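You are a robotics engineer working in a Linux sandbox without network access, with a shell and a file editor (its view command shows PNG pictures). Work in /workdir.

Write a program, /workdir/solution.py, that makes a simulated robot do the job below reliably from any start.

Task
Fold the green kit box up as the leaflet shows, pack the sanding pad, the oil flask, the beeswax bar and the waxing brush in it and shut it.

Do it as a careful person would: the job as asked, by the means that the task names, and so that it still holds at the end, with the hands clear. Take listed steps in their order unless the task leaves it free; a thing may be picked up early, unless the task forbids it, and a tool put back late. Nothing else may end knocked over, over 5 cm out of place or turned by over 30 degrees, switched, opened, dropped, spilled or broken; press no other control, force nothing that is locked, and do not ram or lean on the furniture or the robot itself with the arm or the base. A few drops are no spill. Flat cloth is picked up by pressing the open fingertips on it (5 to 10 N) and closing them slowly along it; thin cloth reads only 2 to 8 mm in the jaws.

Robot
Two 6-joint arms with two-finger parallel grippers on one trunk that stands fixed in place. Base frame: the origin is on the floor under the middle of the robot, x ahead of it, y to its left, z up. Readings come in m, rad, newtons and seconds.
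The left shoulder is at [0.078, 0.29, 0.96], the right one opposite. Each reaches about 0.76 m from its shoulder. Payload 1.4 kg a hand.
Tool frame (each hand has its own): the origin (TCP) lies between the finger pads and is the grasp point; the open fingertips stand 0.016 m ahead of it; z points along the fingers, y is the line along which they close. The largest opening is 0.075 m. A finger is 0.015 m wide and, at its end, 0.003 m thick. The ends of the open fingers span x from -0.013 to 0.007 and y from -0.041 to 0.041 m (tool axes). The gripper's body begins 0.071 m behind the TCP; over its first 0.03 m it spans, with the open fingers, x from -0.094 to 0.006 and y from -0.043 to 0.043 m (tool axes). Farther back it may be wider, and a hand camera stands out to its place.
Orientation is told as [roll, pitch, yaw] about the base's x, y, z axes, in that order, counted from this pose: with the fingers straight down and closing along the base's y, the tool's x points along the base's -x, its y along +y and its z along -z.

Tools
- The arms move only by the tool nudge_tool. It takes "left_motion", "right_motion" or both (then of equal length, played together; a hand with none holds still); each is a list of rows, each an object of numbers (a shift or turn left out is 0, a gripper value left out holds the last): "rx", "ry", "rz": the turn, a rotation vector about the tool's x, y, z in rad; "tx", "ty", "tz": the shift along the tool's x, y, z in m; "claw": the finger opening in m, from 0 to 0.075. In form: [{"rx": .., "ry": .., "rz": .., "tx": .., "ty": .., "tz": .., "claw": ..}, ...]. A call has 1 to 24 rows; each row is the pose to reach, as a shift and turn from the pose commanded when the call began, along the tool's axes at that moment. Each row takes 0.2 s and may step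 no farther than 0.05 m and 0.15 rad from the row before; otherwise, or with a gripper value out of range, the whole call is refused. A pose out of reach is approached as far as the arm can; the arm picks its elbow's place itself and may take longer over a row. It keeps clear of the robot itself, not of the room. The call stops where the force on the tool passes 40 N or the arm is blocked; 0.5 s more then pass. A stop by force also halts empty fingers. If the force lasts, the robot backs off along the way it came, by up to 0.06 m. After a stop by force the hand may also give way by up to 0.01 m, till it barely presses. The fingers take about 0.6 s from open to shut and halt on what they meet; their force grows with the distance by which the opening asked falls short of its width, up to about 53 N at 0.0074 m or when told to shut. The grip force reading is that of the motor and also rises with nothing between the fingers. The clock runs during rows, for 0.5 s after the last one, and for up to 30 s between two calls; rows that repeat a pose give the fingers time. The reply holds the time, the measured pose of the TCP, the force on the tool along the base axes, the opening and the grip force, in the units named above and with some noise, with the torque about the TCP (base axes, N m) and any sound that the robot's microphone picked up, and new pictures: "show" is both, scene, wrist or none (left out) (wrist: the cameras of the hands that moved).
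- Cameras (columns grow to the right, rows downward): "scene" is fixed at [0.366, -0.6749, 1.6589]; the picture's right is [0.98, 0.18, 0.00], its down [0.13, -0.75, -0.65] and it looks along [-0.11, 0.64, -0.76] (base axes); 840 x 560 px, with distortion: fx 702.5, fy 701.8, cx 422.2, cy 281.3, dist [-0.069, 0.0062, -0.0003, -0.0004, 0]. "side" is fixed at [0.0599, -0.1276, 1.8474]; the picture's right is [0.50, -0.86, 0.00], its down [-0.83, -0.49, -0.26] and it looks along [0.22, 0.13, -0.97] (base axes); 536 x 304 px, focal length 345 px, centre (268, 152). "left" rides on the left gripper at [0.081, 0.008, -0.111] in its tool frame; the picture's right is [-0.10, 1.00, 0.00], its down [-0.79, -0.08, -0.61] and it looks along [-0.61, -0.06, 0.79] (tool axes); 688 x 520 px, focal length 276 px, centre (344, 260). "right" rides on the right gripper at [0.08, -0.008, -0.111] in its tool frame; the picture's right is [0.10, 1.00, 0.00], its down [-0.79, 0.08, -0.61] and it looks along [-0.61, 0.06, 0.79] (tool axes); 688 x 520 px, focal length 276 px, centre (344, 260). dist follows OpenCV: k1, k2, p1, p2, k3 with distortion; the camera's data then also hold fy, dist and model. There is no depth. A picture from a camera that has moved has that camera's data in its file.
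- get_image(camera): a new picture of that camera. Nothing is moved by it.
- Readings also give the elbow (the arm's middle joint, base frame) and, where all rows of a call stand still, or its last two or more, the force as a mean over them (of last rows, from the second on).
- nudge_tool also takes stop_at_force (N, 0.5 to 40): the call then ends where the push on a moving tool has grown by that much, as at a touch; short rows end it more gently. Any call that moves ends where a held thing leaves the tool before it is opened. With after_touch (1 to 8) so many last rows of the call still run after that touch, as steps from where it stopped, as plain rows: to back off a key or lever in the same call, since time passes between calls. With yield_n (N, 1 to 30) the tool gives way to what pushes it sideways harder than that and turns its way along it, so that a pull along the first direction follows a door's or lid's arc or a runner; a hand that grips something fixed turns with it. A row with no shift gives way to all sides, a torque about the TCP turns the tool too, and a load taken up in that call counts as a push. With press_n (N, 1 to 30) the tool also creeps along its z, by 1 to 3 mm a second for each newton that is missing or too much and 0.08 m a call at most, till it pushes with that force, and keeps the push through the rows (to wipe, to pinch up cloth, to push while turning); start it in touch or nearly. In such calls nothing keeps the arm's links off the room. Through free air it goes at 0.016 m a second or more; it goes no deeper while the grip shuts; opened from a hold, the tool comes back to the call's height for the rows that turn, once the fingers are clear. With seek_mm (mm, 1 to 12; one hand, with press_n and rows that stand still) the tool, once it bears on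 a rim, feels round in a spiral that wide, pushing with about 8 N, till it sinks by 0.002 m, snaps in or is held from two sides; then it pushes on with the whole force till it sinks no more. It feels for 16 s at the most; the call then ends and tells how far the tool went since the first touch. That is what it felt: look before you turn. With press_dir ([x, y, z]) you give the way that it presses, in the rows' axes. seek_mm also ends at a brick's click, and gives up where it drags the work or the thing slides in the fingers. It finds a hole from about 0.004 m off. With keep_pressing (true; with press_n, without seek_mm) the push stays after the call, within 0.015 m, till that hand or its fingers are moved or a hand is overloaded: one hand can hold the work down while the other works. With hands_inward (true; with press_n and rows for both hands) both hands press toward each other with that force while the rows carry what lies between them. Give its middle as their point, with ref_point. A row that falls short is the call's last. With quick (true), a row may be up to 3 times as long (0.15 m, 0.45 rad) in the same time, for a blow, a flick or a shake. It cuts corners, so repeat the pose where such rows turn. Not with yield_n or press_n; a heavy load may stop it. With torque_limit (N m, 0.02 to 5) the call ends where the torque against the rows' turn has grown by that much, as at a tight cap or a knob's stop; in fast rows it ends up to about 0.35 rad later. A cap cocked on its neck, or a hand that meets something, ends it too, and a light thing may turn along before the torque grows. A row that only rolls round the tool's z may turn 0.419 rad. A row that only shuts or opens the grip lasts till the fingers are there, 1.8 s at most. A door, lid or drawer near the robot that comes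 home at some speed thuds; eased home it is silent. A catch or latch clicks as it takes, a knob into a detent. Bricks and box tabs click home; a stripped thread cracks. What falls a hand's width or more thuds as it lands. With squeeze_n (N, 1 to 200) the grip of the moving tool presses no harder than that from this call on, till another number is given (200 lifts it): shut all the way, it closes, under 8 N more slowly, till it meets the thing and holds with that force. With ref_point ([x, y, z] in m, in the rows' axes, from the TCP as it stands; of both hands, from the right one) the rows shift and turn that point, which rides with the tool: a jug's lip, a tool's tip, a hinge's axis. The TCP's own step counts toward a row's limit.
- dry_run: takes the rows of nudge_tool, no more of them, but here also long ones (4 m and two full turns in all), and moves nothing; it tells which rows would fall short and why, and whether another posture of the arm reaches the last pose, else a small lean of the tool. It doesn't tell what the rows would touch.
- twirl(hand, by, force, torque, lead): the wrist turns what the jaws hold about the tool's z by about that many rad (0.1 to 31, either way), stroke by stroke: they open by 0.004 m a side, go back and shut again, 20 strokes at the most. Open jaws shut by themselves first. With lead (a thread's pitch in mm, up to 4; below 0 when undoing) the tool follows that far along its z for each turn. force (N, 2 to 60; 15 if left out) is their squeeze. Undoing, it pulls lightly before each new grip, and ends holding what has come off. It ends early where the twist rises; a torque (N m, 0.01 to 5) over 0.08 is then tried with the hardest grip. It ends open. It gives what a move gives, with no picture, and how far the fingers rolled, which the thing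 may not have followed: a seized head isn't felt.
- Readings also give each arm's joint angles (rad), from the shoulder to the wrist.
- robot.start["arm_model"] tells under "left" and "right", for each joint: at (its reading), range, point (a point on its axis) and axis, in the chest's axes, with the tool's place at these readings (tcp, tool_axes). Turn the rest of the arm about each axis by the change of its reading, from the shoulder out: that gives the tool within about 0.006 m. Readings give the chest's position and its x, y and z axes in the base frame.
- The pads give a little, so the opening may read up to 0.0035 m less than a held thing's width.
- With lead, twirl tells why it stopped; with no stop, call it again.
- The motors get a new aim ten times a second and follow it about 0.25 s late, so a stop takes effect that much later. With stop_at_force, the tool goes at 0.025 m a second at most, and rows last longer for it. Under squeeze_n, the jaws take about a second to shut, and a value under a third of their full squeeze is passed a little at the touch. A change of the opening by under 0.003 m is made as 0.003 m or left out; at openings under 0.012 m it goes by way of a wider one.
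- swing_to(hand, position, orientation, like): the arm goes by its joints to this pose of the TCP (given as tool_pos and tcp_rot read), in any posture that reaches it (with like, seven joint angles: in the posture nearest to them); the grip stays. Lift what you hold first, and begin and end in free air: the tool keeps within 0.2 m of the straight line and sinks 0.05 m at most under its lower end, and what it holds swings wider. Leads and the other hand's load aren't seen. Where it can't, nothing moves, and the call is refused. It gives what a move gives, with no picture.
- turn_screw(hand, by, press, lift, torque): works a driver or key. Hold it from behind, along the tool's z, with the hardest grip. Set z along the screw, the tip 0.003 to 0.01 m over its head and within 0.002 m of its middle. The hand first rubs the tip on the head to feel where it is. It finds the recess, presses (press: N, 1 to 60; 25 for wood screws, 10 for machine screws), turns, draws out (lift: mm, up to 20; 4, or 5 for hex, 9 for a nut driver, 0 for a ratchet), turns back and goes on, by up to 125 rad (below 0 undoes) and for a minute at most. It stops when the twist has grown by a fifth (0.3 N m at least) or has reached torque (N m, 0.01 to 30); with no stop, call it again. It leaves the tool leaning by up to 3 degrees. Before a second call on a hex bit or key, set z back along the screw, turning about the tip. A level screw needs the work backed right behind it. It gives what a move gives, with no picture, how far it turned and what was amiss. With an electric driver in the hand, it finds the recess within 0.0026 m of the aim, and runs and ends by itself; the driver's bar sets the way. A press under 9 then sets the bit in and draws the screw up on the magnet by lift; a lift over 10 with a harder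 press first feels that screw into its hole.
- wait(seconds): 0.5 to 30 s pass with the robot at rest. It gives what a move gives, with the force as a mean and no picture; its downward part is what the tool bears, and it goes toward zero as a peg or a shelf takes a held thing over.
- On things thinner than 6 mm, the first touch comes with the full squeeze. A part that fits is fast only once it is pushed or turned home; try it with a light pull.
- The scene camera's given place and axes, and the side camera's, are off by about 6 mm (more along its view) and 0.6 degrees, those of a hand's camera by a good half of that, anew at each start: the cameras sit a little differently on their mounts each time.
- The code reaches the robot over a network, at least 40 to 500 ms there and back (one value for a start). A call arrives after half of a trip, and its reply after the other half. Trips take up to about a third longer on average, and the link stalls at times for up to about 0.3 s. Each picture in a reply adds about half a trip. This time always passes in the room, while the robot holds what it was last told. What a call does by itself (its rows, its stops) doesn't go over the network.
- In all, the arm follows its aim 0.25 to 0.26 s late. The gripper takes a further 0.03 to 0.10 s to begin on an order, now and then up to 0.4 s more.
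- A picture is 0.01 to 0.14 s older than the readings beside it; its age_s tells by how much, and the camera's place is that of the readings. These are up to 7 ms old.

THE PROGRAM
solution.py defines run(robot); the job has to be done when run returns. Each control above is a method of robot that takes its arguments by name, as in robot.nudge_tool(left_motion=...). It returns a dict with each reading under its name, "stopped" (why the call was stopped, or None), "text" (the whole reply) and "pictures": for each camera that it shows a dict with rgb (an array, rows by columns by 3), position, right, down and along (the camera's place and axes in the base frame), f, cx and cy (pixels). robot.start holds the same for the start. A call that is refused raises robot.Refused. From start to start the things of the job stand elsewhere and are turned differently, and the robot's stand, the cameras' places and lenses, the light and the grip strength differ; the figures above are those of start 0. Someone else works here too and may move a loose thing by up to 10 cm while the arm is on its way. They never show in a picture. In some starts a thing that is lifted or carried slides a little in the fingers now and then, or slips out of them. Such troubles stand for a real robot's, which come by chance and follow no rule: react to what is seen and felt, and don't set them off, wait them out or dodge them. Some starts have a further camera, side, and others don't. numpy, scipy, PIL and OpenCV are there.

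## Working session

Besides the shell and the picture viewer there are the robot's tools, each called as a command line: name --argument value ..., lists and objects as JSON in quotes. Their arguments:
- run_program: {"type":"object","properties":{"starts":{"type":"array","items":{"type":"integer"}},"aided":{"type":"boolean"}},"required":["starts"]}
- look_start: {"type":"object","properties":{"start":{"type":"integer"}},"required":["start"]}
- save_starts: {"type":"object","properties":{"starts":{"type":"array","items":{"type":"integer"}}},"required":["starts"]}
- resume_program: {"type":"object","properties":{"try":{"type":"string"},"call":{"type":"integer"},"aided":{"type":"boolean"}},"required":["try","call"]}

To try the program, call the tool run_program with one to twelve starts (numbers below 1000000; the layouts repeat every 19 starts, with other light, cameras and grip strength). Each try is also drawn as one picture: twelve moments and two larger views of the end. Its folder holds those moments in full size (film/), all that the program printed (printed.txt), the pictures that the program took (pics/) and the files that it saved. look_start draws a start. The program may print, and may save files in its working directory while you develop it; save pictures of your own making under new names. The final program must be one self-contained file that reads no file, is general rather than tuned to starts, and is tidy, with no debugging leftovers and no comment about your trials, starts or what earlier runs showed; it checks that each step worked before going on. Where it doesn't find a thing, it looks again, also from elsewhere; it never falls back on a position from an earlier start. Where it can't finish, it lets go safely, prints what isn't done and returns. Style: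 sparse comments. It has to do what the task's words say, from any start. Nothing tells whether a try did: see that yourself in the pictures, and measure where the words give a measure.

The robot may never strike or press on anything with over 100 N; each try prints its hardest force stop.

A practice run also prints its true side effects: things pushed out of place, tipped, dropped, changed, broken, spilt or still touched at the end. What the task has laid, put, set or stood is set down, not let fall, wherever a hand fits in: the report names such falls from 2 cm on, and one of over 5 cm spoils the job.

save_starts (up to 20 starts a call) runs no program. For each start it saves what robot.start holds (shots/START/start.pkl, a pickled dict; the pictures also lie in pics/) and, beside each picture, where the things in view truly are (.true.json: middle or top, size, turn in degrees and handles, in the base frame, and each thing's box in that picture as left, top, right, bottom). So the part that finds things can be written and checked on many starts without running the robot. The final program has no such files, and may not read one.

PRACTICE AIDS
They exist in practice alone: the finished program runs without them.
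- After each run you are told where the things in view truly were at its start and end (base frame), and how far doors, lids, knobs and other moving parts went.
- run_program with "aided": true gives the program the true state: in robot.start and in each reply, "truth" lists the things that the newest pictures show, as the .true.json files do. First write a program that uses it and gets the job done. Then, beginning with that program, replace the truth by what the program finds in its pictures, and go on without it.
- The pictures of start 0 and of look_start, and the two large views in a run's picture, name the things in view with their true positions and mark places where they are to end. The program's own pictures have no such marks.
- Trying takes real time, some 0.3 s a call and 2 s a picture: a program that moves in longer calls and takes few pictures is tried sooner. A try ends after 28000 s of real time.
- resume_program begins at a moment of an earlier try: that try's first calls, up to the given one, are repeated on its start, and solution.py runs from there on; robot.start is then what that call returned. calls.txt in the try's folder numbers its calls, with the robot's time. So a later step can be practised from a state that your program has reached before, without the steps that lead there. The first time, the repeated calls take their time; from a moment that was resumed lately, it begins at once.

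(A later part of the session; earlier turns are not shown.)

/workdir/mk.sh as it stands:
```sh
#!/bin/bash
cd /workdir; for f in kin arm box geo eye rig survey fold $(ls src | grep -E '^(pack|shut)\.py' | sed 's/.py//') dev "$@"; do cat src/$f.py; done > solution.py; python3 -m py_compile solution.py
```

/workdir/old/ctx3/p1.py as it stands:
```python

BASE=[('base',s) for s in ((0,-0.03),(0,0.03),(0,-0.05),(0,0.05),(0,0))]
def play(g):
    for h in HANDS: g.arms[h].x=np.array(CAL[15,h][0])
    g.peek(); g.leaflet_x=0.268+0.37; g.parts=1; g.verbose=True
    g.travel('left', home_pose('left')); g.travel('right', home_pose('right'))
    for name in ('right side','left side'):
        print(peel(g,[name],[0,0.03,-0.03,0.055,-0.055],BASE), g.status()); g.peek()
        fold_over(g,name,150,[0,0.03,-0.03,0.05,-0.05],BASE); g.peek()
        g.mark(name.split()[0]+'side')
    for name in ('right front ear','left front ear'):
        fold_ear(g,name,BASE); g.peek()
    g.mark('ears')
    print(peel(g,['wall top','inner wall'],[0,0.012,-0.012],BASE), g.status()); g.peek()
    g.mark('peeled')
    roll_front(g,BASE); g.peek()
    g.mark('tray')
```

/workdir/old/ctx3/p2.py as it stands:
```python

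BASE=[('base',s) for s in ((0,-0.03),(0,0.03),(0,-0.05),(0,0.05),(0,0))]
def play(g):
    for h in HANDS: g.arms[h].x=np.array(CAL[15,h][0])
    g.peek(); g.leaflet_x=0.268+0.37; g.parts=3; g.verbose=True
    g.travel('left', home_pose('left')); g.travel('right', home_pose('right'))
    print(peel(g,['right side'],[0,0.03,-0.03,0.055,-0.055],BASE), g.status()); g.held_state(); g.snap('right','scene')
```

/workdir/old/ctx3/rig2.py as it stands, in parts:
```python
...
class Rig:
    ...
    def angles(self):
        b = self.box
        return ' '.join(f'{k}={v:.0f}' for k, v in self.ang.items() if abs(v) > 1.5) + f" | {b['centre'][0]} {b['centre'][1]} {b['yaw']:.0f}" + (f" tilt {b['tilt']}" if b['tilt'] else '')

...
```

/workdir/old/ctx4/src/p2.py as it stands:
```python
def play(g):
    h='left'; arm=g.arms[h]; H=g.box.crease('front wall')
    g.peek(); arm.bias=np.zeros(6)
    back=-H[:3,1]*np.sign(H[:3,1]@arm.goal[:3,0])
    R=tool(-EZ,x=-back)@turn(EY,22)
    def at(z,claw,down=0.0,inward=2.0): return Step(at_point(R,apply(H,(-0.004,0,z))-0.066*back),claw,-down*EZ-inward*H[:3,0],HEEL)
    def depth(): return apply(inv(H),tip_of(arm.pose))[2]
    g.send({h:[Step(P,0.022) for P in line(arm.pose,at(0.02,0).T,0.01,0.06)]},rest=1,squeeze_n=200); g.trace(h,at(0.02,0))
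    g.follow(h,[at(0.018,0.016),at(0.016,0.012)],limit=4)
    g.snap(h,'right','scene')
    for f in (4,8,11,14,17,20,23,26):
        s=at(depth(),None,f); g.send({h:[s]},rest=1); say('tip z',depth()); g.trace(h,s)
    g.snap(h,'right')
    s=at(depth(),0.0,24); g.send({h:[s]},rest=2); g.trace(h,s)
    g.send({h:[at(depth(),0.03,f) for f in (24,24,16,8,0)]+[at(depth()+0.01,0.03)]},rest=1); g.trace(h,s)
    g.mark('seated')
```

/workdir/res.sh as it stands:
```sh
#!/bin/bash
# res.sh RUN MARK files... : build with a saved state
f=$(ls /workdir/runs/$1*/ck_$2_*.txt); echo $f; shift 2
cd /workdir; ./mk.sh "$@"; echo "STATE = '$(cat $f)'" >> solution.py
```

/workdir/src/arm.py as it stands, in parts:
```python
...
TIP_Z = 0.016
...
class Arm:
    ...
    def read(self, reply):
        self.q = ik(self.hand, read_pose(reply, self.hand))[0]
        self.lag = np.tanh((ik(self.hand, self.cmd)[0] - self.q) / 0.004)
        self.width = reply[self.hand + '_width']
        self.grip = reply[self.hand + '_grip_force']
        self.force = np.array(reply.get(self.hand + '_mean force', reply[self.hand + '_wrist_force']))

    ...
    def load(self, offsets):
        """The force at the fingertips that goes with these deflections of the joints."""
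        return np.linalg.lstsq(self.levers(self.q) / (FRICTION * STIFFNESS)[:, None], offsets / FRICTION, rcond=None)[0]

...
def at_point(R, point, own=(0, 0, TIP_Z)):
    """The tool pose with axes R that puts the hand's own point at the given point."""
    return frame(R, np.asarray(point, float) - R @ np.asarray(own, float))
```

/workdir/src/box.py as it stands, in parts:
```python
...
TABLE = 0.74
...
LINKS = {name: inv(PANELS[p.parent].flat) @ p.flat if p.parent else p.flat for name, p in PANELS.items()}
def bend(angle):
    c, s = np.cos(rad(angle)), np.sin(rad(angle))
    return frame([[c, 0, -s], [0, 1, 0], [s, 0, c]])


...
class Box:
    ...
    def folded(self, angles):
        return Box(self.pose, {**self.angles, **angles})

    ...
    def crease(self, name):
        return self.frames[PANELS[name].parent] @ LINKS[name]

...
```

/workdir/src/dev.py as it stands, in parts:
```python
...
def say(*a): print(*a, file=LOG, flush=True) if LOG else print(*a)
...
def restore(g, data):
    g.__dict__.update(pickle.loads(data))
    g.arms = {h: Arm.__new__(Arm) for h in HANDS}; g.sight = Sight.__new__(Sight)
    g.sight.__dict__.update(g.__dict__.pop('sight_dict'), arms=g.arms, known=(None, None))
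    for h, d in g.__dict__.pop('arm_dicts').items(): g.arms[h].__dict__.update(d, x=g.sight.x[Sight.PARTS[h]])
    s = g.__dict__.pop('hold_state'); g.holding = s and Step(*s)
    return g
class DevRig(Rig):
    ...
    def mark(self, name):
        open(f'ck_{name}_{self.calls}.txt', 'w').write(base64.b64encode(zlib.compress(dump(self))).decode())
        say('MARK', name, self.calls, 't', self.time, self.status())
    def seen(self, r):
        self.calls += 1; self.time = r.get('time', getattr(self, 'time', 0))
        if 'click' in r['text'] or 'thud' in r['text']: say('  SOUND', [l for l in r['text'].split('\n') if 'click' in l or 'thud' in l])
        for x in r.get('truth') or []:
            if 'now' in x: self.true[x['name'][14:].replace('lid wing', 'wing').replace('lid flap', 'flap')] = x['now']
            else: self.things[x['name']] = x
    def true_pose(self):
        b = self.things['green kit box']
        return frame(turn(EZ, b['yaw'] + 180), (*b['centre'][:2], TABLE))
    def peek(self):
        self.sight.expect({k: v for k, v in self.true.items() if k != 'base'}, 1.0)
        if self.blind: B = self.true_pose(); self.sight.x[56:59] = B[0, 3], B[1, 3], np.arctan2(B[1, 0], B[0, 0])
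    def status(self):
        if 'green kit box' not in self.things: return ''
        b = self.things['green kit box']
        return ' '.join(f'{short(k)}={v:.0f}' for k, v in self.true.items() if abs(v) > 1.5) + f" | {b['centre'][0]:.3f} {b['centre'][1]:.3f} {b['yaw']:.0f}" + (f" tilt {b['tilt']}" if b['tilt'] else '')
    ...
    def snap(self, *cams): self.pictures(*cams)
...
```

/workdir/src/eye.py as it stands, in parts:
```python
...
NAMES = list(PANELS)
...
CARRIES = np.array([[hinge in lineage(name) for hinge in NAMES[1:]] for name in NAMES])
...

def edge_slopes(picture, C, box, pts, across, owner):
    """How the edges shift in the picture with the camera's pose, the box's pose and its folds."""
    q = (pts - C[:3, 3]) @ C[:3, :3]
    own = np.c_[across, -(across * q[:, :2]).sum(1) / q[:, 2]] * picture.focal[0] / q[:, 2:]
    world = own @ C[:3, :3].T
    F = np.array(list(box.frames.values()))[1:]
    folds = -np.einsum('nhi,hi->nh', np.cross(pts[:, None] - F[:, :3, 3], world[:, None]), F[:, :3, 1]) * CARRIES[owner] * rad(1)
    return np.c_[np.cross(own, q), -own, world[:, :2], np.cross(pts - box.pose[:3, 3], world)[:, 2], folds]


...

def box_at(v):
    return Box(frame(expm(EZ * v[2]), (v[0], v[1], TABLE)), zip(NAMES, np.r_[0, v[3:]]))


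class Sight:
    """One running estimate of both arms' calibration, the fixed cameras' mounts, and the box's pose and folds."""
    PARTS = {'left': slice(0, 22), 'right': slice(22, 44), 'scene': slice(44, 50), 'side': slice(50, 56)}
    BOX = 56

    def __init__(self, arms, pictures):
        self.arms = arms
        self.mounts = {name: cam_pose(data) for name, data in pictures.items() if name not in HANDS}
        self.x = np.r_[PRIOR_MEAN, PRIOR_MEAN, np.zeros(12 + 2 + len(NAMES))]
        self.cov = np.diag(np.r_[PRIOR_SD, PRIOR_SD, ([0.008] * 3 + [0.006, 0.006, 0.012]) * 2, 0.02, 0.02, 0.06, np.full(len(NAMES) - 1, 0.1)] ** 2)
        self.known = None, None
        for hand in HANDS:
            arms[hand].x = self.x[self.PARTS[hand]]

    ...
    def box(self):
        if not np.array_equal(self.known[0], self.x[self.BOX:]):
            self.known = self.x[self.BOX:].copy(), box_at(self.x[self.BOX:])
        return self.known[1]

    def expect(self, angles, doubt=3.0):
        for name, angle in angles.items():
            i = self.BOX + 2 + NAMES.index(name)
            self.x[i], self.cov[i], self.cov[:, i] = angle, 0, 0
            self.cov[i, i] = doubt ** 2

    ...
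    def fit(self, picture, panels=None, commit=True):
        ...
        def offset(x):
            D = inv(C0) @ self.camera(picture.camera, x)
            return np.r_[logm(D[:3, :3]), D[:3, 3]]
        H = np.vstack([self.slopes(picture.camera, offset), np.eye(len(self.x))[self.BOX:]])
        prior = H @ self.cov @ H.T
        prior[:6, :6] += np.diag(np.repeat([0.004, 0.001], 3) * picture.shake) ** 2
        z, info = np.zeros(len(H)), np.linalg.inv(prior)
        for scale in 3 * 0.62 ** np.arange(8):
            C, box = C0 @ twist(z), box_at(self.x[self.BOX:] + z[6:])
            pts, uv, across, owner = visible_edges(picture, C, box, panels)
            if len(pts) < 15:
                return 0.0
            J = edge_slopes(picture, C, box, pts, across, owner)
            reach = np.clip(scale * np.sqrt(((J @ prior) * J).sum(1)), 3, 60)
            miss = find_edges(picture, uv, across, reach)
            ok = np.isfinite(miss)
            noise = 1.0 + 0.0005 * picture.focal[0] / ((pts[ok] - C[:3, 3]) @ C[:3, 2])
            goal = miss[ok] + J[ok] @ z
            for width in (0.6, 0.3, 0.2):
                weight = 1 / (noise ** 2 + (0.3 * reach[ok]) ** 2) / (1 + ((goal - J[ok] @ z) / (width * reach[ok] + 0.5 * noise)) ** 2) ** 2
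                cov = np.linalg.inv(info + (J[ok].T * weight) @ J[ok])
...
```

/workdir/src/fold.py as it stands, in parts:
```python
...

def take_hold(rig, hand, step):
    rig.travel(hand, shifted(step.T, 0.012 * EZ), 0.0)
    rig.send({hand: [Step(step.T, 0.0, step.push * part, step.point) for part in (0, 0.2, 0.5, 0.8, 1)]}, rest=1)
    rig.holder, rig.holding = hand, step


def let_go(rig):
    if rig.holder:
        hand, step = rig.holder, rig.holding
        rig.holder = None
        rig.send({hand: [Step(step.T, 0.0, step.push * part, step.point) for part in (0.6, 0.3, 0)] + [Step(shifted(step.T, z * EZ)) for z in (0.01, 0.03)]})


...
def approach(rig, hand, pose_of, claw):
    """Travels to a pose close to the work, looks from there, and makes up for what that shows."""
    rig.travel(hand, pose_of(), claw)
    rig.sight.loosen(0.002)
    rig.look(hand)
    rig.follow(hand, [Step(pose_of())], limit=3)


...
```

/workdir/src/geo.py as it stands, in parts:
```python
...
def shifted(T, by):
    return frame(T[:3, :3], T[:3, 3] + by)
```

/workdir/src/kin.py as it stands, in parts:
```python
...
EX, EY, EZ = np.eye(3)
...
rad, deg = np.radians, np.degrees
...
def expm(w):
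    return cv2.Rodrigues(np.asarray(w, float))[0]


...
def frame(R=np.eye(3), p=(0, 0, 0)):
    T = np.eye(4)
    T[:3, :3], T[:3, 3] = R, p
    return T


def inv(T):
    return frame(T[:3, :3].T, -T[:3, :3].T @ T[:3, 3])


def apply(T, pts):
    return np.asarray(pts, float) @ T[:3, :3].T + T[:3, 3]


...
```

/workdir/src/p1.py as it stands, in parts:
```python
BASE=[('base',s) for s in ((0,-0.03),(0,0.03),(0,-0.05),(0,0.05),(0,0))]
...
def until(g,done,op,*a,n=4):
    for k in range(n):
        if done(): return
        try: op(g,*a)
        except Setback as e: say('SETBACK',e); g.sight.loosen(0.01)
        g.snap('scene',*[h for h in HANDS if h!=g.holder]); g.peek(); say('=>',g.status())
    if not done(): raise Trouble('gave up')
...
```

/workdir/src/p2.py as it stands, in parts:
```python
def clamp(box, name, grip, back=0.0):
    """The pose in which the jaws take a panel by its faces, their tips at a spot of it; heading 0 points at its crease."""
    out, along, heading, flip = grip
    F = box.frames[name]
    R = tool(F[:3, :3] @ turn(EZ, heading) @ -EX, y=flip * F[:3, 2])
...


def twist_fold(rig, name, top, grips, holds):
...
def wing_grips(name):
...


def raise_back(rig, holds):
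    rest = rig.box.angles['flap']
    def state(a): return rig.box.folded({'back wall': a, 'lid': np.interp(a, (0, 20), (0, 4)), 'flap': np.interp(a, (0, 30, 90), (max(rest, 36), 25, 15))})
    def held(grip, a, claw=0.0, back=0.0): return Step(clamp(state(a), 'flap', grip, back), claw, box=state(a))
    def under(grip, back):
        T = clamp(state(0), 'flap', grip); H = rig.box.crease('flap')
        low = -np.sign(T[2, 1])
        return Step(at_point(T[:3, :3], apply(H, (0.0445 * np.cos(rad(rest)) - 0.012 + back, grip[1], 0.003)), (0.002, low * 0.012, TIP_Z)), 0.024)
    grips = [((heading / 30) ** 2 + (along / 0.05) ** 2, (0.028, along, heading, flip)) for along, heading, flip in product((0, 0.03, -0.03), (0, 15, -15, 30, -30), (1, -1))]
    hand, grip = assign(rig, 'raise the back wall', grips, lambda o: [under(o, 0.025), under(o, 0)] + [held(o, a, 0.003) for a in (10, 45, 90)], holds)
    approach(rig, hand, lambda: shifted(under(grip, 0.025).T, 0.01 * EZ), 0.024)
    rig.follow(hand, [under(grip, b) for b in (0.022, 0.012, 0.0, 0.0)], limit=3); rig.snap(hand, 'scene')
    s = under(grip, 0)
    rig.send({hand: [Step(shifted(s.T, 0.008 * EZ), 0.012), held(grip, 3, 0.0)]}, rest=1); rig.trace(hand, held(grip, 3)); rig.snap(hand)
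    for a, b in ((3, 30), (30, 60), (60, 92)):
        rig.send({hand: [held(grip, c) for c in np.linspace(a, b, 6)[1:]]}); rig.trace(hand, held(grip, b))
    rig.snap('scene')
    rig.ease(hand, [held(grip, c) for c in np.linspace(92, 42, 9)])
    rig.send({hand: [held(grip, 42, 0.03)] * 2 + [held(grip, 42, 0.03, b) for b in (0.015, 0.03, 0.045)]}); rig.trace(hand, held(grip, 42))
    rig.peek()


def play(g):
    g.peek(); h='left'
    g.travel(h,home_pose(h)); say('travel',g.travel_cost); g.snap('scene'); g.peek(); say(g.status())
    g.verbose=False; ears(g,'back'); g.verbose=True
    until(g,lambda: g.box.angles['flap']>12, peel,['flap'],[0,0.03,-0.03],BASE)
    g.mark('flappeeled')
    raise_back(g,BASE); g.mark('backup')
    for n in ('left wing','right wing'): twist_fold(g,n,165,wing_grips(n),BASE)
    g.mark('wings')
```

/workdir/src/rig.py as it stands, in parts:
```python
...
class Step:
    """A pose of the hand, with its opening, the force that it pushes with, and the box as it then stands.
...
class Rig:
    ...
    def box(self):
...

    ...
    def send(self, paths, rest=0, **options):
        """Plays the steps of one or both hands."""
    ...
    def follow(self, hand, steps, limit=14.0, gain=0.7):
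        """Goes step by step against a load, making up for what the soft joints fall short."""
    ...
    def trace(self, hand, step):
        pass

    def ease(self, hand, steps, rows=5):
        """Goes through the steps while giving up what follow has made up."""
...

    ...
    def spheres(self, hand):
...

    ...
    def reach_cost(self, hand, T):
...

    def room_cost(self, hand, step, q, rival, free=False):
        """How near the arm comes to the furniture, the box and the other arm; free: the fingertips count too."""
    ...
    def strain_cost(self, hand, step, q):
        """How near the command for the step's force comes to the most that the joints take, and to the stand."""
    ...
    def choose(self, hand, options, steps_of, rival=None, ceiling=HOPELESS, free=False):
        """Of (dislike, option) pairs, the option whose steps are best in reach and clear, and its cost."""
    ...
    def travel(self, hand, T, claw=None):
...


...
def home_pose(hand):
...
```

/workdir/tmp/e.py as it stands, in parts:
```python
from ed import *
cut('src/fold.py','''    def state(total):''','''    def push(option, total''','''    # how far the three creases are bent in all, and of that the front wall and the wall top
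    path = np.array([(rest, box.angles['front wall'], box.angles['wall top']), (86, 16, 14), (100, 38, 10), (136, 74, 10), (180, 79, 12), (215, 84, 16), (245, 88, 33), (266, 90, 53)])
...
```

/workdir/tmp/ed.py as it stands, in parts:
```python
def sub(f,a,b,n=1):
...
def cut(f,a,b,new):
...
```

```bash
cd /workdir && ls tmp/*.py | tr '\n' ' '; echo; cat tmp/lab.py; wc -l sim.py; cat tmp/s2.py
```

```text
tmp/astr.py tmp/avg.py tmp/blk.py tmp/cal.py tmp/dry.py tmp/e.py tmp/e1.py tmp/ed.py tmp/err.py tmp/fake.py tmp/gap.py tmp/geo.py tmp/hand.py tmp/l0.py tmp/l1.py tmp/lab.py tmp/offcal.py tmp/r1.py tmp/rec.py tmp/rect.py tmp/s1.py tmp/s2.py tmp/s3.py tmp/s4.py tmp/s5.py tmp/t.py tmp/t1.py tmp/tips.py tmp/top.py tmp/v0.py tmp/v1.py tmp/v2.py 
import sys,time,os; sys.path.insert(0,'/workdir'); os.chdir('/workdir/tmp')
import sim
for f in 'kin arm box geo eye rig survey fold dev'.split(): exec(compile(open(f'/workdir/src/{f}.py').read(), f, 'exec'))
BACKLASH*=0; PRIOR_MEAN[6:10]=0; DevRig.blind=True
def begin(n, **P):
    r=sim.Sim(n, **P); g=DevRig(r); g.peek(); g.leaflet=frame(turn(EY,33),(sim.EDGE[n]+0.37,0.05,TABLE))
    return r,g
def save(r,g,name): pickle.dump((r,dump(g)),open(f'st_{name}.pkl','wb'))
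def load(name):
    r,d=pickle.load(open(f'st_{name}.pkl','rb')); r.touch={}; r.frames=[]; r.start=r.reply()
    return r,DevRig(r,base64.b64encode(zlib.compress(d)))
def touches(r):
    print(sorted({(a.split('_')[0] if 'finger' not in a or a.split('_')[1] in ('16',) else a, b) for a,b in r.touch if not a.endswith('_16')}))
BASE=[('base',s) for s in ((0,-0.03),(0,0.03),(0,-0.05),(0,0.05),(0,0))]
181 sim.py
exec(open('/workdir/tmp/lab.py').read()); exec(open('/workdir/src/p1.py').read())
for n in sys.argv[1:]:
    r,g=begin(int(n)); t=time.time(); LOG=open(f'log{n}.txt','w')
    g.mark=lambda name: (say('MARK',name,r.d.time,g.status()), g.__dict__.pop('mark'), save(r,g,name+n), setattr(g,'mark',m)); m=g.mark
    try:
        for h in HANDS: g.travel(h, home_pose(h))
        sides(g); ears(g,'front'); front(g)
    except Trouble as e: say('TROUBLE',e); print('TROUBLE',e)
    print(n,round(time.time()-t),round(r.d.time),g.status(),flush=True); touches(r)
```

```bash
cd /workdir && cat > tmp/off.py <<'E'
# offline: load a checkpoint
import sys,glob,os; os.chdir('/workdir/tmp')
for f in 'kin arm box geo eye rig survey fold pack shut dev'.split():
    if os.path.exists(f'/workdir/src/{f}.py'): exec(compile(open(f'/workdir/src/{f}.py').read(), f, 'exec'))
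def ck(run,mark):
    g=DevRig.__new__(DevRig); restore(g, zlib.decompress(base64.b64decode(open(glob.glob(f'/workdir/runs/{run}*/ck_{mark}_*.txt')[0]).read()))); return g
def why(g,hand,steps,rival=None):
    for s in steps:
        c,q=g.reach_cost(hand,s.T); r=g.room_cost(hand,s,q,rival); print(f'  reach {c:.1f} room {r:.1f} strain {g.strain_cost(hand,s,q):.1f}',deg(q).round(),{k:round(v*1000) for k,v in g.tight.items() if v<0})
E
cat > tmp/t.py <<'E'
exec(open('/workdir/tmp/off.py').read()); exec(open('/workdir/src/p1.py').read()); exec(open('/workdir/src/p2.py').read())
g=ck('033','flappeeled')
def assign(rig,what,options,steps_of,holds):
    for d,o in options[:10]:
        print(o); why(rig,'right',steps_of(o))
    sys.exit()
raise_back(g,BASE)
E
python3 tmp/t.py
```

```text
(0.028, 0, 0, 1)
  reach 0.0 room 0.0 strain 0.0 [-16.  45. 117.  23. -53.  -2.] {}
  reach 0.0 room 0.0 strain 0.0 [-11.  44. 119.  16. -53.   5.] {}
  reach 0.0 room 0.0 strain 0.0 [ -7.  32. 120.  24. -45.  11.] {}
  reach 0.0 room 0.0 strain 0.0 [ 15.  23.  92.  58. -16.  31.] {}
  reach 5685.6 room 0.0 strain 0.0 [ 40.  67.  13. 117.  12.  56.] {}
(0.028, 0, 0, -1)
  reach 19492.1 room 0.0 strain 0.0 [-16.  35. 141.   9. -53. 177.] {}
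  reach 15635.7 room 0.0 strain 0.0 [ -11.   35.  144.   -0.  -53. -173.] {}
  reach 9908.1 room 0.0 strain 0.0 [  -5.   17.  144.   12.  -44. -166.] {}
  reach 1086.7 room 0.0 strain 0.0 [  23.    6.  113.   51.  -14. -140.] {}
  reach 3775.8 room 0.0 strain 0.0 [  48.   65.   13.  120.    9. -116.] {}
(0.028, 0, 15, 1)
  reach 0.0 room 0.0 strain 0.0 [-13.  57.  95.  54. -51. -17.] {}
  reach 0.0 room 0.0 strain 0.0 [ -9.  56.  96.  49. -52. -12.] {}
  reach 0.0 room 0.0 strain 0.0 [ -6.  45.  98.  52. -45.  -3.] {}
  reach 0.0 room 0.0 strain 0.0 [ 12.  38.  72.  78. -22.  24.] {}
  reach 10270.7 room 0.0 strain 0.0 [ 36.  70.  13. 123.   1.  53.] {}
(0.028, 0, 15, -1)
  reach 5390.3 room 0.0 strain 0.0 [-17.  44. 120.  46. -49. 157.] {}
  reach 9029.1 room 0.0 strain 0.0 [-12.  43. 122.  39. -51. 164.] {}
  reach 18067.2 room 0.0 strain 0.0 [ -7.  29. 124.  44. -45. 176.] {}
  reach 2986.8 room 0.0 strain 0.0 [  18.   18.   97.   71.  -23. -150.] {}
  reach 7444.6 room 0.0 strain 0.0 [  44.   66.   13.  126.   -2. -120.] {}
(0.028, 0, -15, 1)
  reach 0.0 room 0.0 strain 0.0 [-17.  37. 138. -13. -52.  16.] {}
  reach 0.0 room 0.0 strain 0.0 [-12.  37. 140. -21. -50.  24.] {}
  reach 0.0 room 0.0 strain 0.0 [ -7.  21. 139.  -5. -40.  25.] {}
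  reach 0.0 room 0.0 strain 0.0 [ 18.  10. 108.  41.  -6.  37.] {}
  reach 2601.5 room 0.0 strain 0.0 [ 44.  65.  13. 111.  23.  58.] {}
(0.028, 0, -15, -1)
  reach 5466.6 room 279.9 strain 0.0 [ -13.   38.  160.  -41.  -50. -158.] {'stand': -39}
  reach 2366.1 room 50.3 strain 0.0 [  -5.   40.  161.  -52.  -47. -148.] {'stand': -22}
  reach 2079.4 room 4.9 strain 0.0 [   1.   14.  161.  -26.  -36. -146.] {'stand': -10}
  reach 357.7 room 0.0 strain 0.0 [  30.   -2.  127.   34.   -2. -132.] {}
  reach 1875.0 room 0.0 strain 0.0 [  52.   65.   13.  115.   22. -113.] {}
(0.028, 0, 30, 1)
  reach 1.2 room 14.8 strain 0.0 [-10.  72.  70.  82. -46. -29.] {'table': -15}
  reach 0.1 room 14.8 strain 0.0 [ -7.  71.  70.  79. -49. -25.] {'table': -15, 'box': -1}
  reach 0.1 room 0.0 strain 0.0 [ -4.  61.  74.  79. -43. -15.] {'box': -2}
  reach 283.6 room 0.0 strain 0.0 [ 11.  57.  47. 101. -27.  16.] {'box': -2}
  reach 16108.6 room 16.0 strain 0.0 [ 32.  74.  13. 129.  -9.  50.] {'box': -15}
(0.028, 0, 30, -1)
  reach 1827.2 room 0.0 strain 0.0 [-15.  56. 100.  72. -42. 145.] {}
  reach 2753.4 room 0.0 strain 0.0 [-11.  55. 101.  69. -45. 149.] {}
  reach 7143.0 room 0.0 strain 0.0 [ -7.  43. 103.  71. -42. 161.] {}
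  reach 7125.4 room 0.0 strain 0.0 [  14.   33.   78.   92.  -28. -161.] {}
  reach 13714.0 room 0.0 strain 0.0 [  39.   69.   13.  133.  -13. -125.] {}
(0.028, 0, -30, 1)
  reach 0.0 room 0.0 strain 0.0 [-16.  38. 155. -54. -45.  33.] {}
  reach 0.0 room 0.0 strain 0.0 [-10.  40. 155. -60. -41.  39.] {}
  reach 0.0 room 0.0 strain 0.0 [ -4.  17. 155. -35. -31.  37.] {}
  reach 0.0 room 0.0 strain 0.0 [ 24.   0. 122.  25.   6.  42.] {}
  reach 929.1 room 0.0 strain 0.0 [ 49.  64.  13. 106.  36.  59.] {}
(0.028, 0, -30, -1)
  reach 788.8 room 9783.5 strain 0.0 [  -4.   62.  168.  -99.  -36. -135.] {'table': -18, 'stand': -128}
  reach 573.3 room 8416.6 strain 0.0 [   5.   63.  167. -102.  -30. -129.] {'table': -21, 'stand': -122, 'box': -1}
  reach 315.9 room 667.4 strain 0.0 [  11.   28.  172.  -68.  -20. -131.] {'stand': -52, 'box': -2}
  reach 121.9 room 0.0 strain 0.0 [  37.   -6.  138.   16.   13. -126.] {'box': -2}
  reach 62.8 room 0.0 strain 0.0 [  56.   51.   44.   93.   35. -112.] {'box': -2}
```

```bash
cd /workdir && python3 - <<'E'
s=open('src/p2.py').read()
a=s.index('def raise_back'); 
s=s[:a]+'''def raise_back(rig, holds):
    rest = rig.box.angles['flap']
    def state(a, end): return rig.box.folded({'back wall': a, 'lid': np.interp(a, (0, 20), (0, 4)), 'flap': np.interp(a, (0, 30, 90), (max(rest, 36), 25, end))})
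    def held(grip, a, claw=0.0, back=0.0):
        along, first, last, end = grip
        return Step(clamp(state(a, end), 'flap', (0.024, along, np.interp(a, (20, 85), (first, last)), flip), back), claw, box=state(a, end))
    def under(grip, back):
        T = held(grip, 0).T; H = rig.box.crease('flap')
        low = -np.sign(T[2, 1])
        return Step(at_point(T[:3, :3], apply(H, (0.0445 * np.cos(rad(rest)) - 0.014 + back, grip[0], 0.003)), (0.002, low * 0.012, TIP_Z)), 0.024)
    flip = 1
    grips = [((first / 30) ** 2 + ((last - first) / 50) ** 2 + (along / 0.06) ** 2 + ((15 - end) / 30) ** 2, (along, first, last, end))
             for along, first, last, end in product((0, 0.03, -0.03, 0.05, -0.05), (0, 15, -15, 30, -30), range(-60, 61, 15), (15, 0, -15))]
    hand, grip = assign(rig, 'raise the back wall', grips, lambda o: [under(o, 0.025), under(o, 0)] + [held(o, a, 0.003) for a in (10, 45, 70, 90)], holds)
    approach(rig, hand, lambda: shifted(under(grip, 0.025).T, 0.01 * EZ), 0.024)
    rig.follow(hand, [under(grip, b) for b in (0.022, 0.012, 0.0, 0.0)], limit=3); rig.snap(hand, 'scene')
    s = under(grip, 0)
    rig.send({hand: [Step(shifted(s.T, 0.008 * EZ), 0.012), held(grip, 3, 0.006)]}, rest=1); rig.trace(hand, held(grip, 3)); rig.snap(hand)
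    for a, b in ((3, 30), (30, 60), (60, 80), (80, 94)):
        rig.send({hand: [held(grip, c, 0.006) for c in np.linspace(a, b, 6)[1:]]}); rig.trace(hand, held(grip, b))
    rig.snap('scene')
    rig.ease(hand, [held(grip, c, 0.006) for c in np.linspace(94, 42, 9)])
    rig.send({hand: [held(grip, 42, 0.03)] * 2 + [held(grip, 42, 0.03, b) for b in (0.015, 0.03, 0.045)]}); rig.trace(hand, held(grip, 42))
    rig.peek()


def play(g):
    g.peek()
    raise_back(g,BASE); g.mark('backup')
    for n in ('left wing','right wing'): twist_fold(g,n,165,wing_grips(n),BASE)
    g.mark('wings')
'''
open('src/p2.py','w').write(s)
E
cat > tmp/t.py <<'E'
exec(open('/workdir/tmp/off.py').read()); exec(open('/workdir/src/p1.py').read()); exec(open('/workdir/src/p2.py').read())
g=ck('033','flappeeled')
class Done(Exception): pass
def assign(rig,what,options,steps_of,holds):
    o,c=rig.choose('right',options,steps_of,rig.spheres('left'),1e5); print(what,o,c); why(rig,'right',steps_of(o),rig.spheres('left')); raise Done
try: raise_back(g,BASE)
except Done: pass
g.sight.expect({'back wall':42})
for n in ('left wing','right wing'):
    try: twist_fold(g,n,165,wing_grips(n),BASE)
    except Done: pass
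E
python3 tmp/t.py
```

```text
raise the back wall (0, -15, -45, 0) 0.86
  reach 0.0 room 0.0 strain 0.0 [-17.  37. 138. -14. -52.  17.] {}
  reach 0.0 room 0.0 strain 0.0 [-12.  37. 140. -22. -50.  24.] {}
  reach 0.0 room 0.0 strain 0.0 [ -6.  22. 139.  -6. -40.  25.] {}
  reach 0.0 room 0.0 strain 0.0 [ 20.   1. 123.  24.  -1.  42.] {}
  reach 0.0 room 0.0 strain 0.0 [40. 13. 99. 40. 27. 51.] {}
  reach 0.0 room 0.0 strain 0.0 [50. 34. 69. 59. 42. 56.] {}
fold the left wing (0.028, np.float64(-0.02), np.float64(-75.0), 1) 129.0343044570538
  reach 62.7 room 0.0 strain 0.0 [ -1.  75.  23.  91. -49.   4.] {}
  reach 6.8 room 0.0 strain 0.0 [  2.  71.  37.  79. -49.   8.] {}
  reach 1.3 room 0.0 strain 0.0 [  8.  59.  46.  73. -39. -21.] {}
  reach 0.0 room 0.0 strain 0.0 [ 15.  38.  78.  50. -29. -49.] {}
  reach 0.0 room 0.0 strain 0.0 [ 19.  20. 110.  23. -23. -79.] {}
  reach 9.1 room 66.2 strain 0.0 [  17.   13.  136.   -6.  -26. -116.] {'box': -24}
fold the right wing (0.028, np.float64(0.02), np.float64(90.0), -1) 399.07134376595457
  reach 206.4 room 71.0 strain 0.0 [  24.  -22.  163.    6.  -35. -129.] {'stand': -25}
  reach 66.4 room 192.6 strain 0.0 [  30.  -12.  164.   -9.  -32. -123.] {'stand': -35}
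  reach 0.0 room 0.0 strain 0.0 [ 33. -11. 153.   1. -30. -79.] {}
  reach 0.0 room 0.0 strain 0.0 [ 28.  -3. 141.   8. -33. -43.] {}
  reach 0.0 room 3.3 strain 0.0 [ 20.   6. 132.  11. -38.  -9.] {'box': -9}
  reach 0.0 room 14.5 strain 0.0 [ 13.  14. 131.  10. -41.  23.] {'box': -15}
```

```bash
cd /workdir && cp -r src old/ctx5 && cat tmp/ed.py && python3 - <<'E'
s=open('src/p2.py').read()
s=s.replace("""    rig.ease(hand, [held(grip, c, 0.006) for c in np.linspace(94, 42, 9)])
    rig.send({hand: [held(grip, 42, 0.03)] * 2 + [held(grip, 42, 0.03, b) for b in (0.015, 0.03, 0.045)]}); rig.trace(hand, held(grip, 42))
""","""    for a, b in ((94, 42), (42, 20), (20, 3), (3, 0)):
        rig.send({hand: [held(grip, c, 0.006) for c in np.linspace(a, b, 7)[1:]]}); rig.trace(hand, held(grip, b))
    rig.ease(hand, [held(grip, c, 0.006) for c in np.linspace(0, 20, 6)]); rig.trace(hand, held(grip, 20))
    rig.send({hand: [held(grip, 20, 0.03)] * 2 + [held(grip, 20, 0.03, b) for b in (0.015, 0.03, 0.045)]}); rig.trace(hand, held(grip, 20))
""")
s=s[:s.index('def play')]+'''def play(g):
    g.peek()
    raise_back(g,BASE); g.mark('backup')
    let_go(g); g.snap('scene'); g.peek(); g.mark('free')
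'''
open('src/p2.py','w').write(s)
E
./res.sh 033_start15 flappeeled p1 p2
```

```text
def sub(f,a,b,n=1):
    f='/workdir/'+f; s=open(f).read(); assert a in s,(f,a); open(f,'w').write(s.replace(a,b) if n==0 else s.replace(a,b,n))
def cut(f,a,b,new):
    f='/workdir/'+f; s=open(f).read(); i=s.index(a); j=s.index(b,i) if b else len(s); open(f,'w').write(s[:i]+new+s[j:])
/workdir/runs/033_start15/ck_flappeeled_406.txt
```

resume_program --try "033_start15" --call 406 --aided true

```text
start 15: the program ran to its end; ended at 673 s after 24 calls; force stops 0; side effects: none; picture: runs/034_start15/film.png
truly, at the start (base frame, m): green kit box middle [0.437, 0.067, 0.741], turned 166.0 degrees; sanding pad middle [0.413, -0.312, 0.749], turned 79.0 degrees; green kit box inside top [0.437, 0.066, 0.743], turned 166.0 degrees; oil flask middle [0.683, -0.333, 0.749], turned 162.0 degrees; beeswax bar middle [0.541, -0.334, 0.749], turned 72.0 degrees; waxing brush middle [0.314, -0.339, 0.749], turned -85.0 degrees; green kit box right back ear middle [0.298, -0.001, 0.741], turned to 0.0 degrees (shut 90.0, open 0.0); green kit box right lid wing middle [0.285, -0.1, 0.741], turned to 0.0 degrees (shut 90.0, open 0.0); green kit box right side middle [0.322, 0.096, 0.741], turned to 0.0 degrees (shut 90.0, open 0.0); green kit box lid flap middle [0.368, -0.211, 0.741], turned to 0.0 degrees (shut 90.0, open 0.0); green kit box back wall middle [0.413, -0.031, 0.741], turned to -0.0 degrees (shut 90.0, open 0.0); green kit box lid middle [0.39, -0.123, 0.741], turned to -0.0 degrees (shut 90.0, open 0.0); green kit box right front ear middle [0.347, 0.193, 0.741], turned to -0.0 degrees (shut 90.0, open 0.0); green kit box left lid wing middle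 [0.493, -0.152, 0.741], turned to 0.0 degrees (shut 90.0, open 0.0); green kit box left back ear middle [0.527, -0.058, 0.741], turned to 0.0 degrees (shut 90.0, open 0.0); green kit box front wall middle [0.461, 0.165, 0.741], turned to -0.0 degrees (shut 90.0, open 0.0)
truly, at the end (base frame, m): green kit box middle [0.445, 0.066, 0.741], turned 166.0 degrees; sanding pad middle [0.413, -0.312, 0.749], turned 79.0 degrees; green kit box inside top [0.445, 0.065, 0.743], turned 166.0 degrees; oil flask middle [0.683, -0.333, 0.749], turned 162.0 degrees; beeswax bar middle [0.541, -0.334, 0.749], turned 72.0 degrees; waxing brush middle [0.314, -0.339, 0.749], turned -85.0 degrees; green kit box wall top middle [0.463, 0.135, 0.795], turned to 84.4 degrees (shut 90.0, open 0.0); green kit box inner wall middle [0.462, 0.132, 0.769], turned to 94.7 degrees (shut 90.0, open 0.0); green kit box front wall middle [0.463, 0.138, 0.768], turned to 89.5 degrees (shut 90.0, open 0.0); green kit box lid flap middle [0.378, -0.194, 0.825], turned to 18.2 degrees (shut 90.0, open 0.0); green kit box right front ear middle [0.402, 0.151, 0.769], turned to 89.6 degrees (shut 90.0, open 0.0); green kit box left front ear middle [0.523, 0.12, 0.769], turned to 89.6 degrees (shut 90.0, open 0.0); green kit box right side middle [0.356, 0.089, 0.768], turned to 89.0 degrees (shut 90.0, open 0.0); green kit box left side middle [0.534, 0.044, 0.768], turned to 89.0 degrees (shut 90.0, open 0.0); green kit box right back ear middle [0.366, 0.012, 0.769], turned to 87.8 degrees (shut 90.0, open 0.0); green kit box left back ear middle [0.488, -0.019, 0.769], turned to 87.7 degrees (shut 90.0, open 0.0)
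truly, parts that move: green kit box right back ear turns from 90 (shut) to 0 (open) degrees: 0 at the start, -8.4 to 160.9 on the way, 87.8 at the end; green kit box right lid wing turns from 90 (shut) to 0 (open) degrees: 0 at the start, 0 to 0 on the way, 0 at the end; green kit box right side turns from 90 (shut) to 0 (open) degrees: 0 at the start, 0 to 89.1 on the way, 89 at the end; green kit box lid flap turns from 90 (shut) to 0 (open) degrees: 0 at the start, 0 to 42.1 on the way, 18.2 at the end; green kit box back wall turns from 90 (shut) to 0 (open) degrees: -0 at the start, -0 to 89.4 on the way, 89.4 at the end; green kit box lid turns from 90 (shut) to 0 (open) degrees: -0 at the start, -1.5 to 14.4 on the way, -0.1 at the end; green kit box right front ear turns from 90 (shut) to 0 (open) degrees: -0 at the start, -0 to 89.6 on the way, 89.6 at the end; green kit box left lid wing turns from 90 (shut) to 0 (open) degrees: 0 at the start, 0 to 0 on the way, -0 at the end
```

```bash
cd /workdir && cat runs/034*/log.txt | sed 's/fw=90 wt=8. iw=95 //g; s/ls=89 lfe=90 //g; s/rs=89 rfe=90 //g' | cut -c1-220
```

```text
   holder left tip err [-9.4  1.6 -4.3] load [ -0.9   0.7 -16.6] F [-3.9  2.5 25.6]
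r raise the back wall ((0, -15, -45, 0), None) cost -2.1 reach 0.0 {}
  408 look right 0.84 [-0.8  0.7 -0.1] fl=17 lbe=87 rbe=88 | 0.443 0.066 166  TRUE fl=16 lbe=88 rbe=88 | 0.444 0.067 166
   409 r  err [-6.4 -7.3 -0.3] load [ 2.6  4.9 -0.2] w 24/-1 g 0 fl=16 lbe=88 rbe=88 | 0.444 0.067 166
   410 r  err [-0.2 -3.8  1. ] load [1.6 3.8 0.6] w 24/24 g 0 fl=16 lbe=88 rbe=88 | 0.444 0.067 166
   411 r  err [-3.4 -3.1 -0.5] load [2.9 4.8 0.4] w 24/24 g 0 fl=16 lbe=88 rbe=88 | 0.444 0.067 166
   412 r  err [-5.3 -3.1 -0.9] load [1.9 3.3 1.3] w 24/24 g 0 fl=16 lbe=88 rbe=88 | 0.444 0.067 166
   413 r  err [ 0.3 -1.9  0.8] load [1.  2.1 1.9] w 24/24 g 0 fl=17 lbe=88 rbe=88 | 0.444 0.067 166
   416 r bw:3 fl:35 err [ 2.2 -2.2  1. ] load [1.7 3.4 1.4] w 6/0 g 1 li=3 fl=25 lbe=88 rbe=88 | 0.444 0.067 166
   418 r bw:30 li:4 fl:25 err [ 1.4  4.6 -0.1] load [-1.2 -0.6  6.8] w 6/0 g 0 li=14 fl=24 lbe=88 rbe=88 | 0.444 0.067 166
   419 r bw:60 li:4 fl:12 err [ 0.3  5.6 -4.8] load [ 1.   3.9 -4.4] w 6/0 g 2 li=14 fl=20 lbe=88 rbe=88 | 0.445 0.067 166
   420 r bw:80 li:4 fl:4 err [ 0.7  8.2 -4.9] load [ 2.5  3.4 -6.3] w 6/0 g 3 bw=74 li=12 fl=11 lbe=88 rbe=88 | 0.445 0.067 166
   421 r bw:94 li:4 fl:0 err [ 1.5  7.  -5.3] load [ 1.6  2.4 -5.7] w 6/0 g 3 bw=89 li=11 fl=7 lbe=88 rbe=88 | 0.445 0.067 166
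   423 r bw:42 li:4 fl:20 err [ 0.9  8.6 -1.5] load [-1.4 -0.1  4.2] w 5/0 g 0 bw=89 li=2 fl=19 lbe=88 rbe=88 | 0.445 0.067 166
   424 r bw:20 li:4 fl:29 err [0.2 6.1 1.5] load [ 0.2 -0.5  3.4] w 6/0 g 1 bw=89 fl=20 lbe=88 rbe=88 | 0.445 0.067 166
   425 r bw:3 fl:35 err [0.3 3.7 5.2] load [ 1.2  2.2 -0. ] w 6/0 g 3 bw=89 fl=23 lbe=88 rbe=88 | 0.445 0.067 166
   426 r fl:36 err [0.1 3.2 6.1] load [ 1.3  2.5 -0.2] w 6/0 g 3 bw=89 fl=24 lbe=88 rbe=88 | 0.445 0.067 166
   427 r bw:20 li:4 fl:29 err [-1.2  4.1  4. ] load [-1.3 -3.9  5.8] w 6/0 g 1 bw=89 fl=21 lbe=88 rbe=88 | 0.445 0.067 166
   428 r bw:20 li:4 fl:29 err [-14.4 -29.   36.9] load [ 0.  -0.   3.7] w 30/0 g 0 bw=89 fl=18 lbe=88 rbe=88 | 0.445 0.067 166
MARK backup 428 t 670.1 bw=89 fl=18 lbe=88 rbe=88 | 0.445 0.067 166
MARK free 430 t 672.1 bw=89 fl=18 lbe=88 rbe=88 | 0.445 0.066 166
END 430 672.1 bw=89 fl=18 lbe=88 rbe=88 | 0.445 0.066 166
```

```bash
cd /workdir && ls runs/034*/pics | grep png; python3 - <<'E'
import pickle,glob
rec,_=pickle.load(open(glob.glob('/workdir/runs/034*/record.pkl')[0],'rb'))
for r in rec[8:]:
    t=[x for x in r['reply'].get('truth') or [] if x['name'].endswith('back wall') or x['name'].endswith('box lid')]
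    print(r['call'],[{k:v for k,v in x.items() if k in('name','now','centre','tilt')} for x in t])
print(t)
E
```

```text
454_right.png
456_right.png
462_right.png
463_scene.png
465_right.png
470_scene.png
478_scene.png
419 [{'name': 'green kit box lid', 'centre': [0.411, -0.065, 0.846], 'now': 14.4}]
420 [{'name': 'green kit box lid', 'centre': [0.421, -0.023, 0.861], 'now': 12.4}, {'name': 'green kit box back wall', 'centre': [0.424, -0.012, 0.767], 'now': 74.0}]
421 [{'name': 'green kit box lid', 'centre': [0.429, 0.006, 0.863], 'now': 10.6}, {'name': 'green kit box back wall', 'centre': [0.426, -0.005, 0.768], 'now': 89.3}]
423 [{'name': 'green kit box lid', 'centre': [0.405, -0.087, 0.83], 'now': 1.7}]
424 [{'name': 'green kit box lid', 'centre': [0.399, -0.112, 0.795], 'now': -0.3}]
425 [{'name': 'green kit box lid', 'centre': [0.396, -0.122, 0.757], 'now': -1.4}]
426 [{'name': 'green kit box lid', 'centre': [0.396, -0.123, 0.75], 'now': -1.5}]
427 [{'name': 'green kit box lid', 'centre': [0.399, -0.112, 0.795], 'now': -0.1}]
428 []
429 []
[]
```

View /workdir/runs/034_start15/film.png

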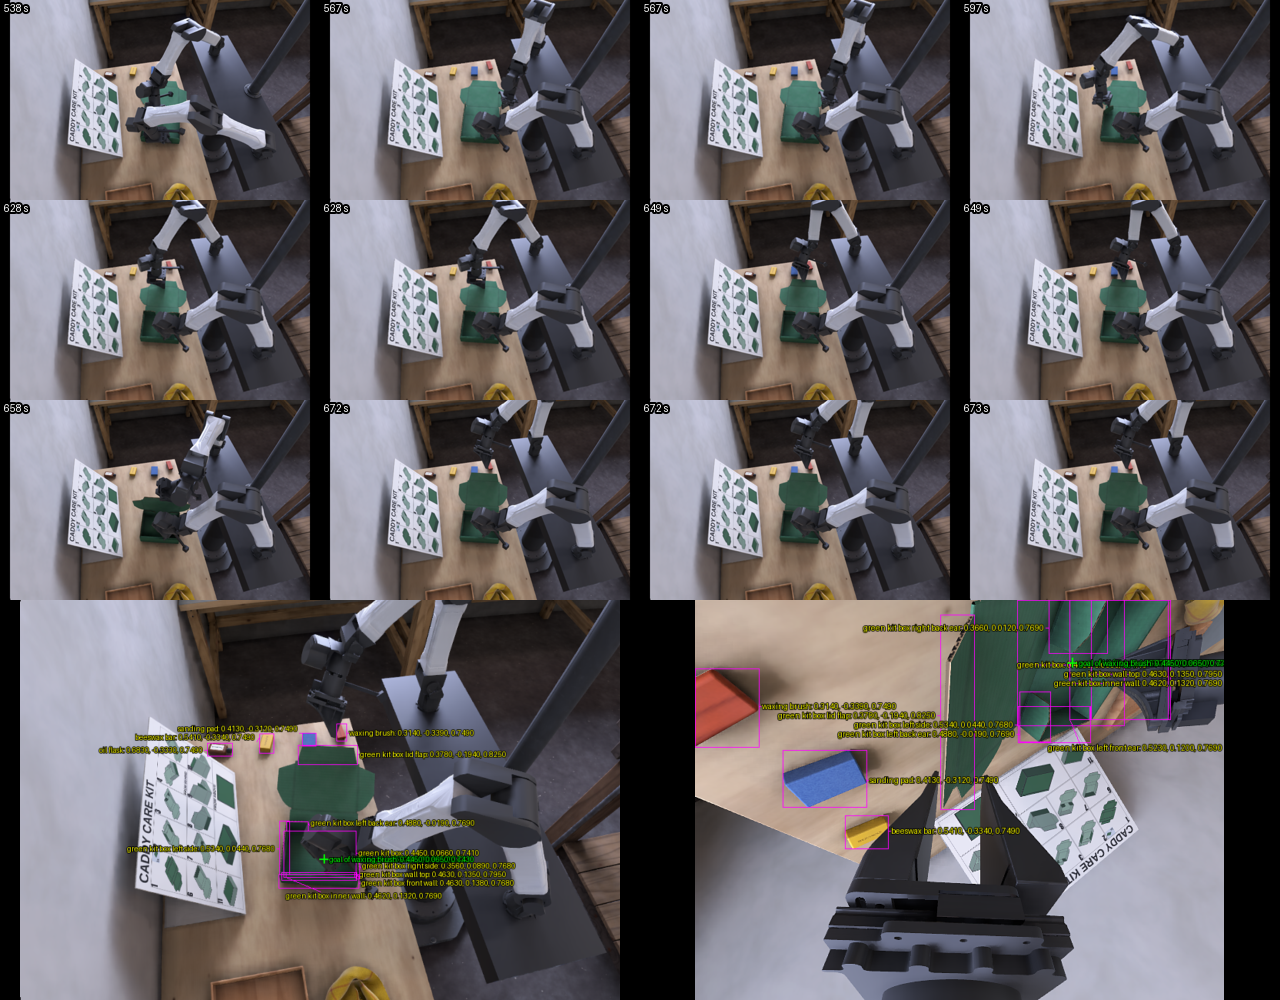

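```bash
cd /workdir/tmp && python3 - <<'E'
from ed import *
sub('src/eye.py','''def box_at(v):
    return Box(frame(expm(EZ * v[2]), (v[0], v[1], TABLE)), zip(NAMES, np.r_[0, v[3:]]))
''','''def box_at(v, tipped):
    """Tipped: the lid lies on the table, and what the back wall's crease has kept lifts the tray."""
    pose, angles = frame(expm(EZ * v[2]), (v[0], v[1], TABLE)), dict(zip(NAMES, np.r_[0, v[3:]]))
    return Box(pose @ LINKS['back wall'] @ bend(-angles['back wall'] * tipped) @ inv(LINKS['back wall']), angles)
''')
sub('src/eye.py','''        if not np.array_equal(self.known[0], self.x[self.BOX:]):
            self.known = self.x[self.BOX:].copy(), box_at(self.x[self.BOX:])
''','''        key = np.r_[self.x[self.BOX:], self.tipped]
        if not np.array_equal(self.known[0], key):
            self.known = key, box_at(key[:-1], self.tipped)
''')
sub('src/eye.py',"    BOX = 56\n","    BOX = 56\n    tipped = False\n")
sub('src/eye.py',"box_at(self.x[self.BOX:] + z[6:])","box_at(self.x[self.BOX:] + z[6:], self.tipped)",0)
sub('src/eye.py',"def edge_slopes(picture, C, box, pts, across, owner):","def edge_slopes(picture, C, box, pts, across, owner, tipped):")
sub('src/eye.py',"* CARRIES[owner] * rad(1)","* (CARRIES[owner] * 1 - tipped * (np.array(NAMES[1:]) == 'back wall')) * rad(1)")
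sub('src/eye.py',"J = edge_slopes(picture, C, box, pts, across, owner)","J = edge_slopes(picture, C, box, pts, across, owner, self.tipped)")
sub('src/dev.py',"""            else: self.things[x['name']] = x
""","""            else: self.things[x['name']] = x
        t = {x['name'][14:]: x for x in r.get('truth') or []}
        if 'back wall' not in t and not self.sight.tipped and 'centre' in t.get('lid flap', {}):
            b = rad(np.arange(0, 92, 0.5)); l, f = rad(self.true['lid']), rad(self.true['flap']); B = self.true_pose(); c = apply(inv(B), t['lid flap']['centre'])
            z = 0.0015 + .053 * np.sin(b) + .1378 * np.sin(b + l) + .0222 * np.sin(b + l + f); y = -.0741 - .053 * np.cos(b) - .1378 * np.cos(b + l) - .0222 * np.cos(b + l + f)
            self.true['back wall'] = deg(b[np.argmin((z - c[2]) ** 2 + (y - c[1]) ** 2)])
""")
sub('src/fold.py',"""def take_hold(rig, hand, step):
    rig.travel(hand, shifted(step.T, 0.012 * EZ), 0.0)
    rig.send({hand: [Step(step.T, 0.0, step.push * part, step.point) for part in (0, 0.2, 0.5, 0.8, 1)]}, rest=1)
""","""def take_hold(rig, hand, step):
    height = 0.012 + 0.04 * rig.sight.tipped
    rig.travel(hand, shifted(step.T, height * EZ), 0.0)
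    rig.send({hand: [Step(shifted(step.T, z * EZ)) for z in np.arange(height - 0.012, 0, -0.008)] + [Step(step.T, 0.0, step.push * part, step.point) for part in (0, 0.2, 0.5, 0.8, 1)]}, rest=1)
""")
cut('src/p2.py','def play',None,'''LID=[('lid',(o,a)) for o,a in ((0.02,0),(0.0,0),(0.02,0.03),(0.02,-0.03),(0.05,0),(-0.015,0))]
def play(g):
    g.snap('scene'); g.peek(); say(g.status())
    g.travel('right',home_pose('right')); g.travel('left',home_pose('left')); g.snap('scene')
    g.sight.tipped=True; g.true['back wall']=14; g.peek(); g.verbose=False
    for name in ('left wing','right wing'):
        until(g,lambda: g.box.angles[name]>14, peel,[name],[0,0.015,-0.015],LID)
        g.verbose=True
        until(g,lambda: g.box.angles[name]>70, fold_over,name,168,[0,0.015,-0.015],LID,n=2)
        g.verbose=False
    g.mark('wings')
''')
E
cd ..; ./res.sh 034_start15 free p1 p2
```

```text
/workdir/runs/034_start15/ck_free_430.txt
```

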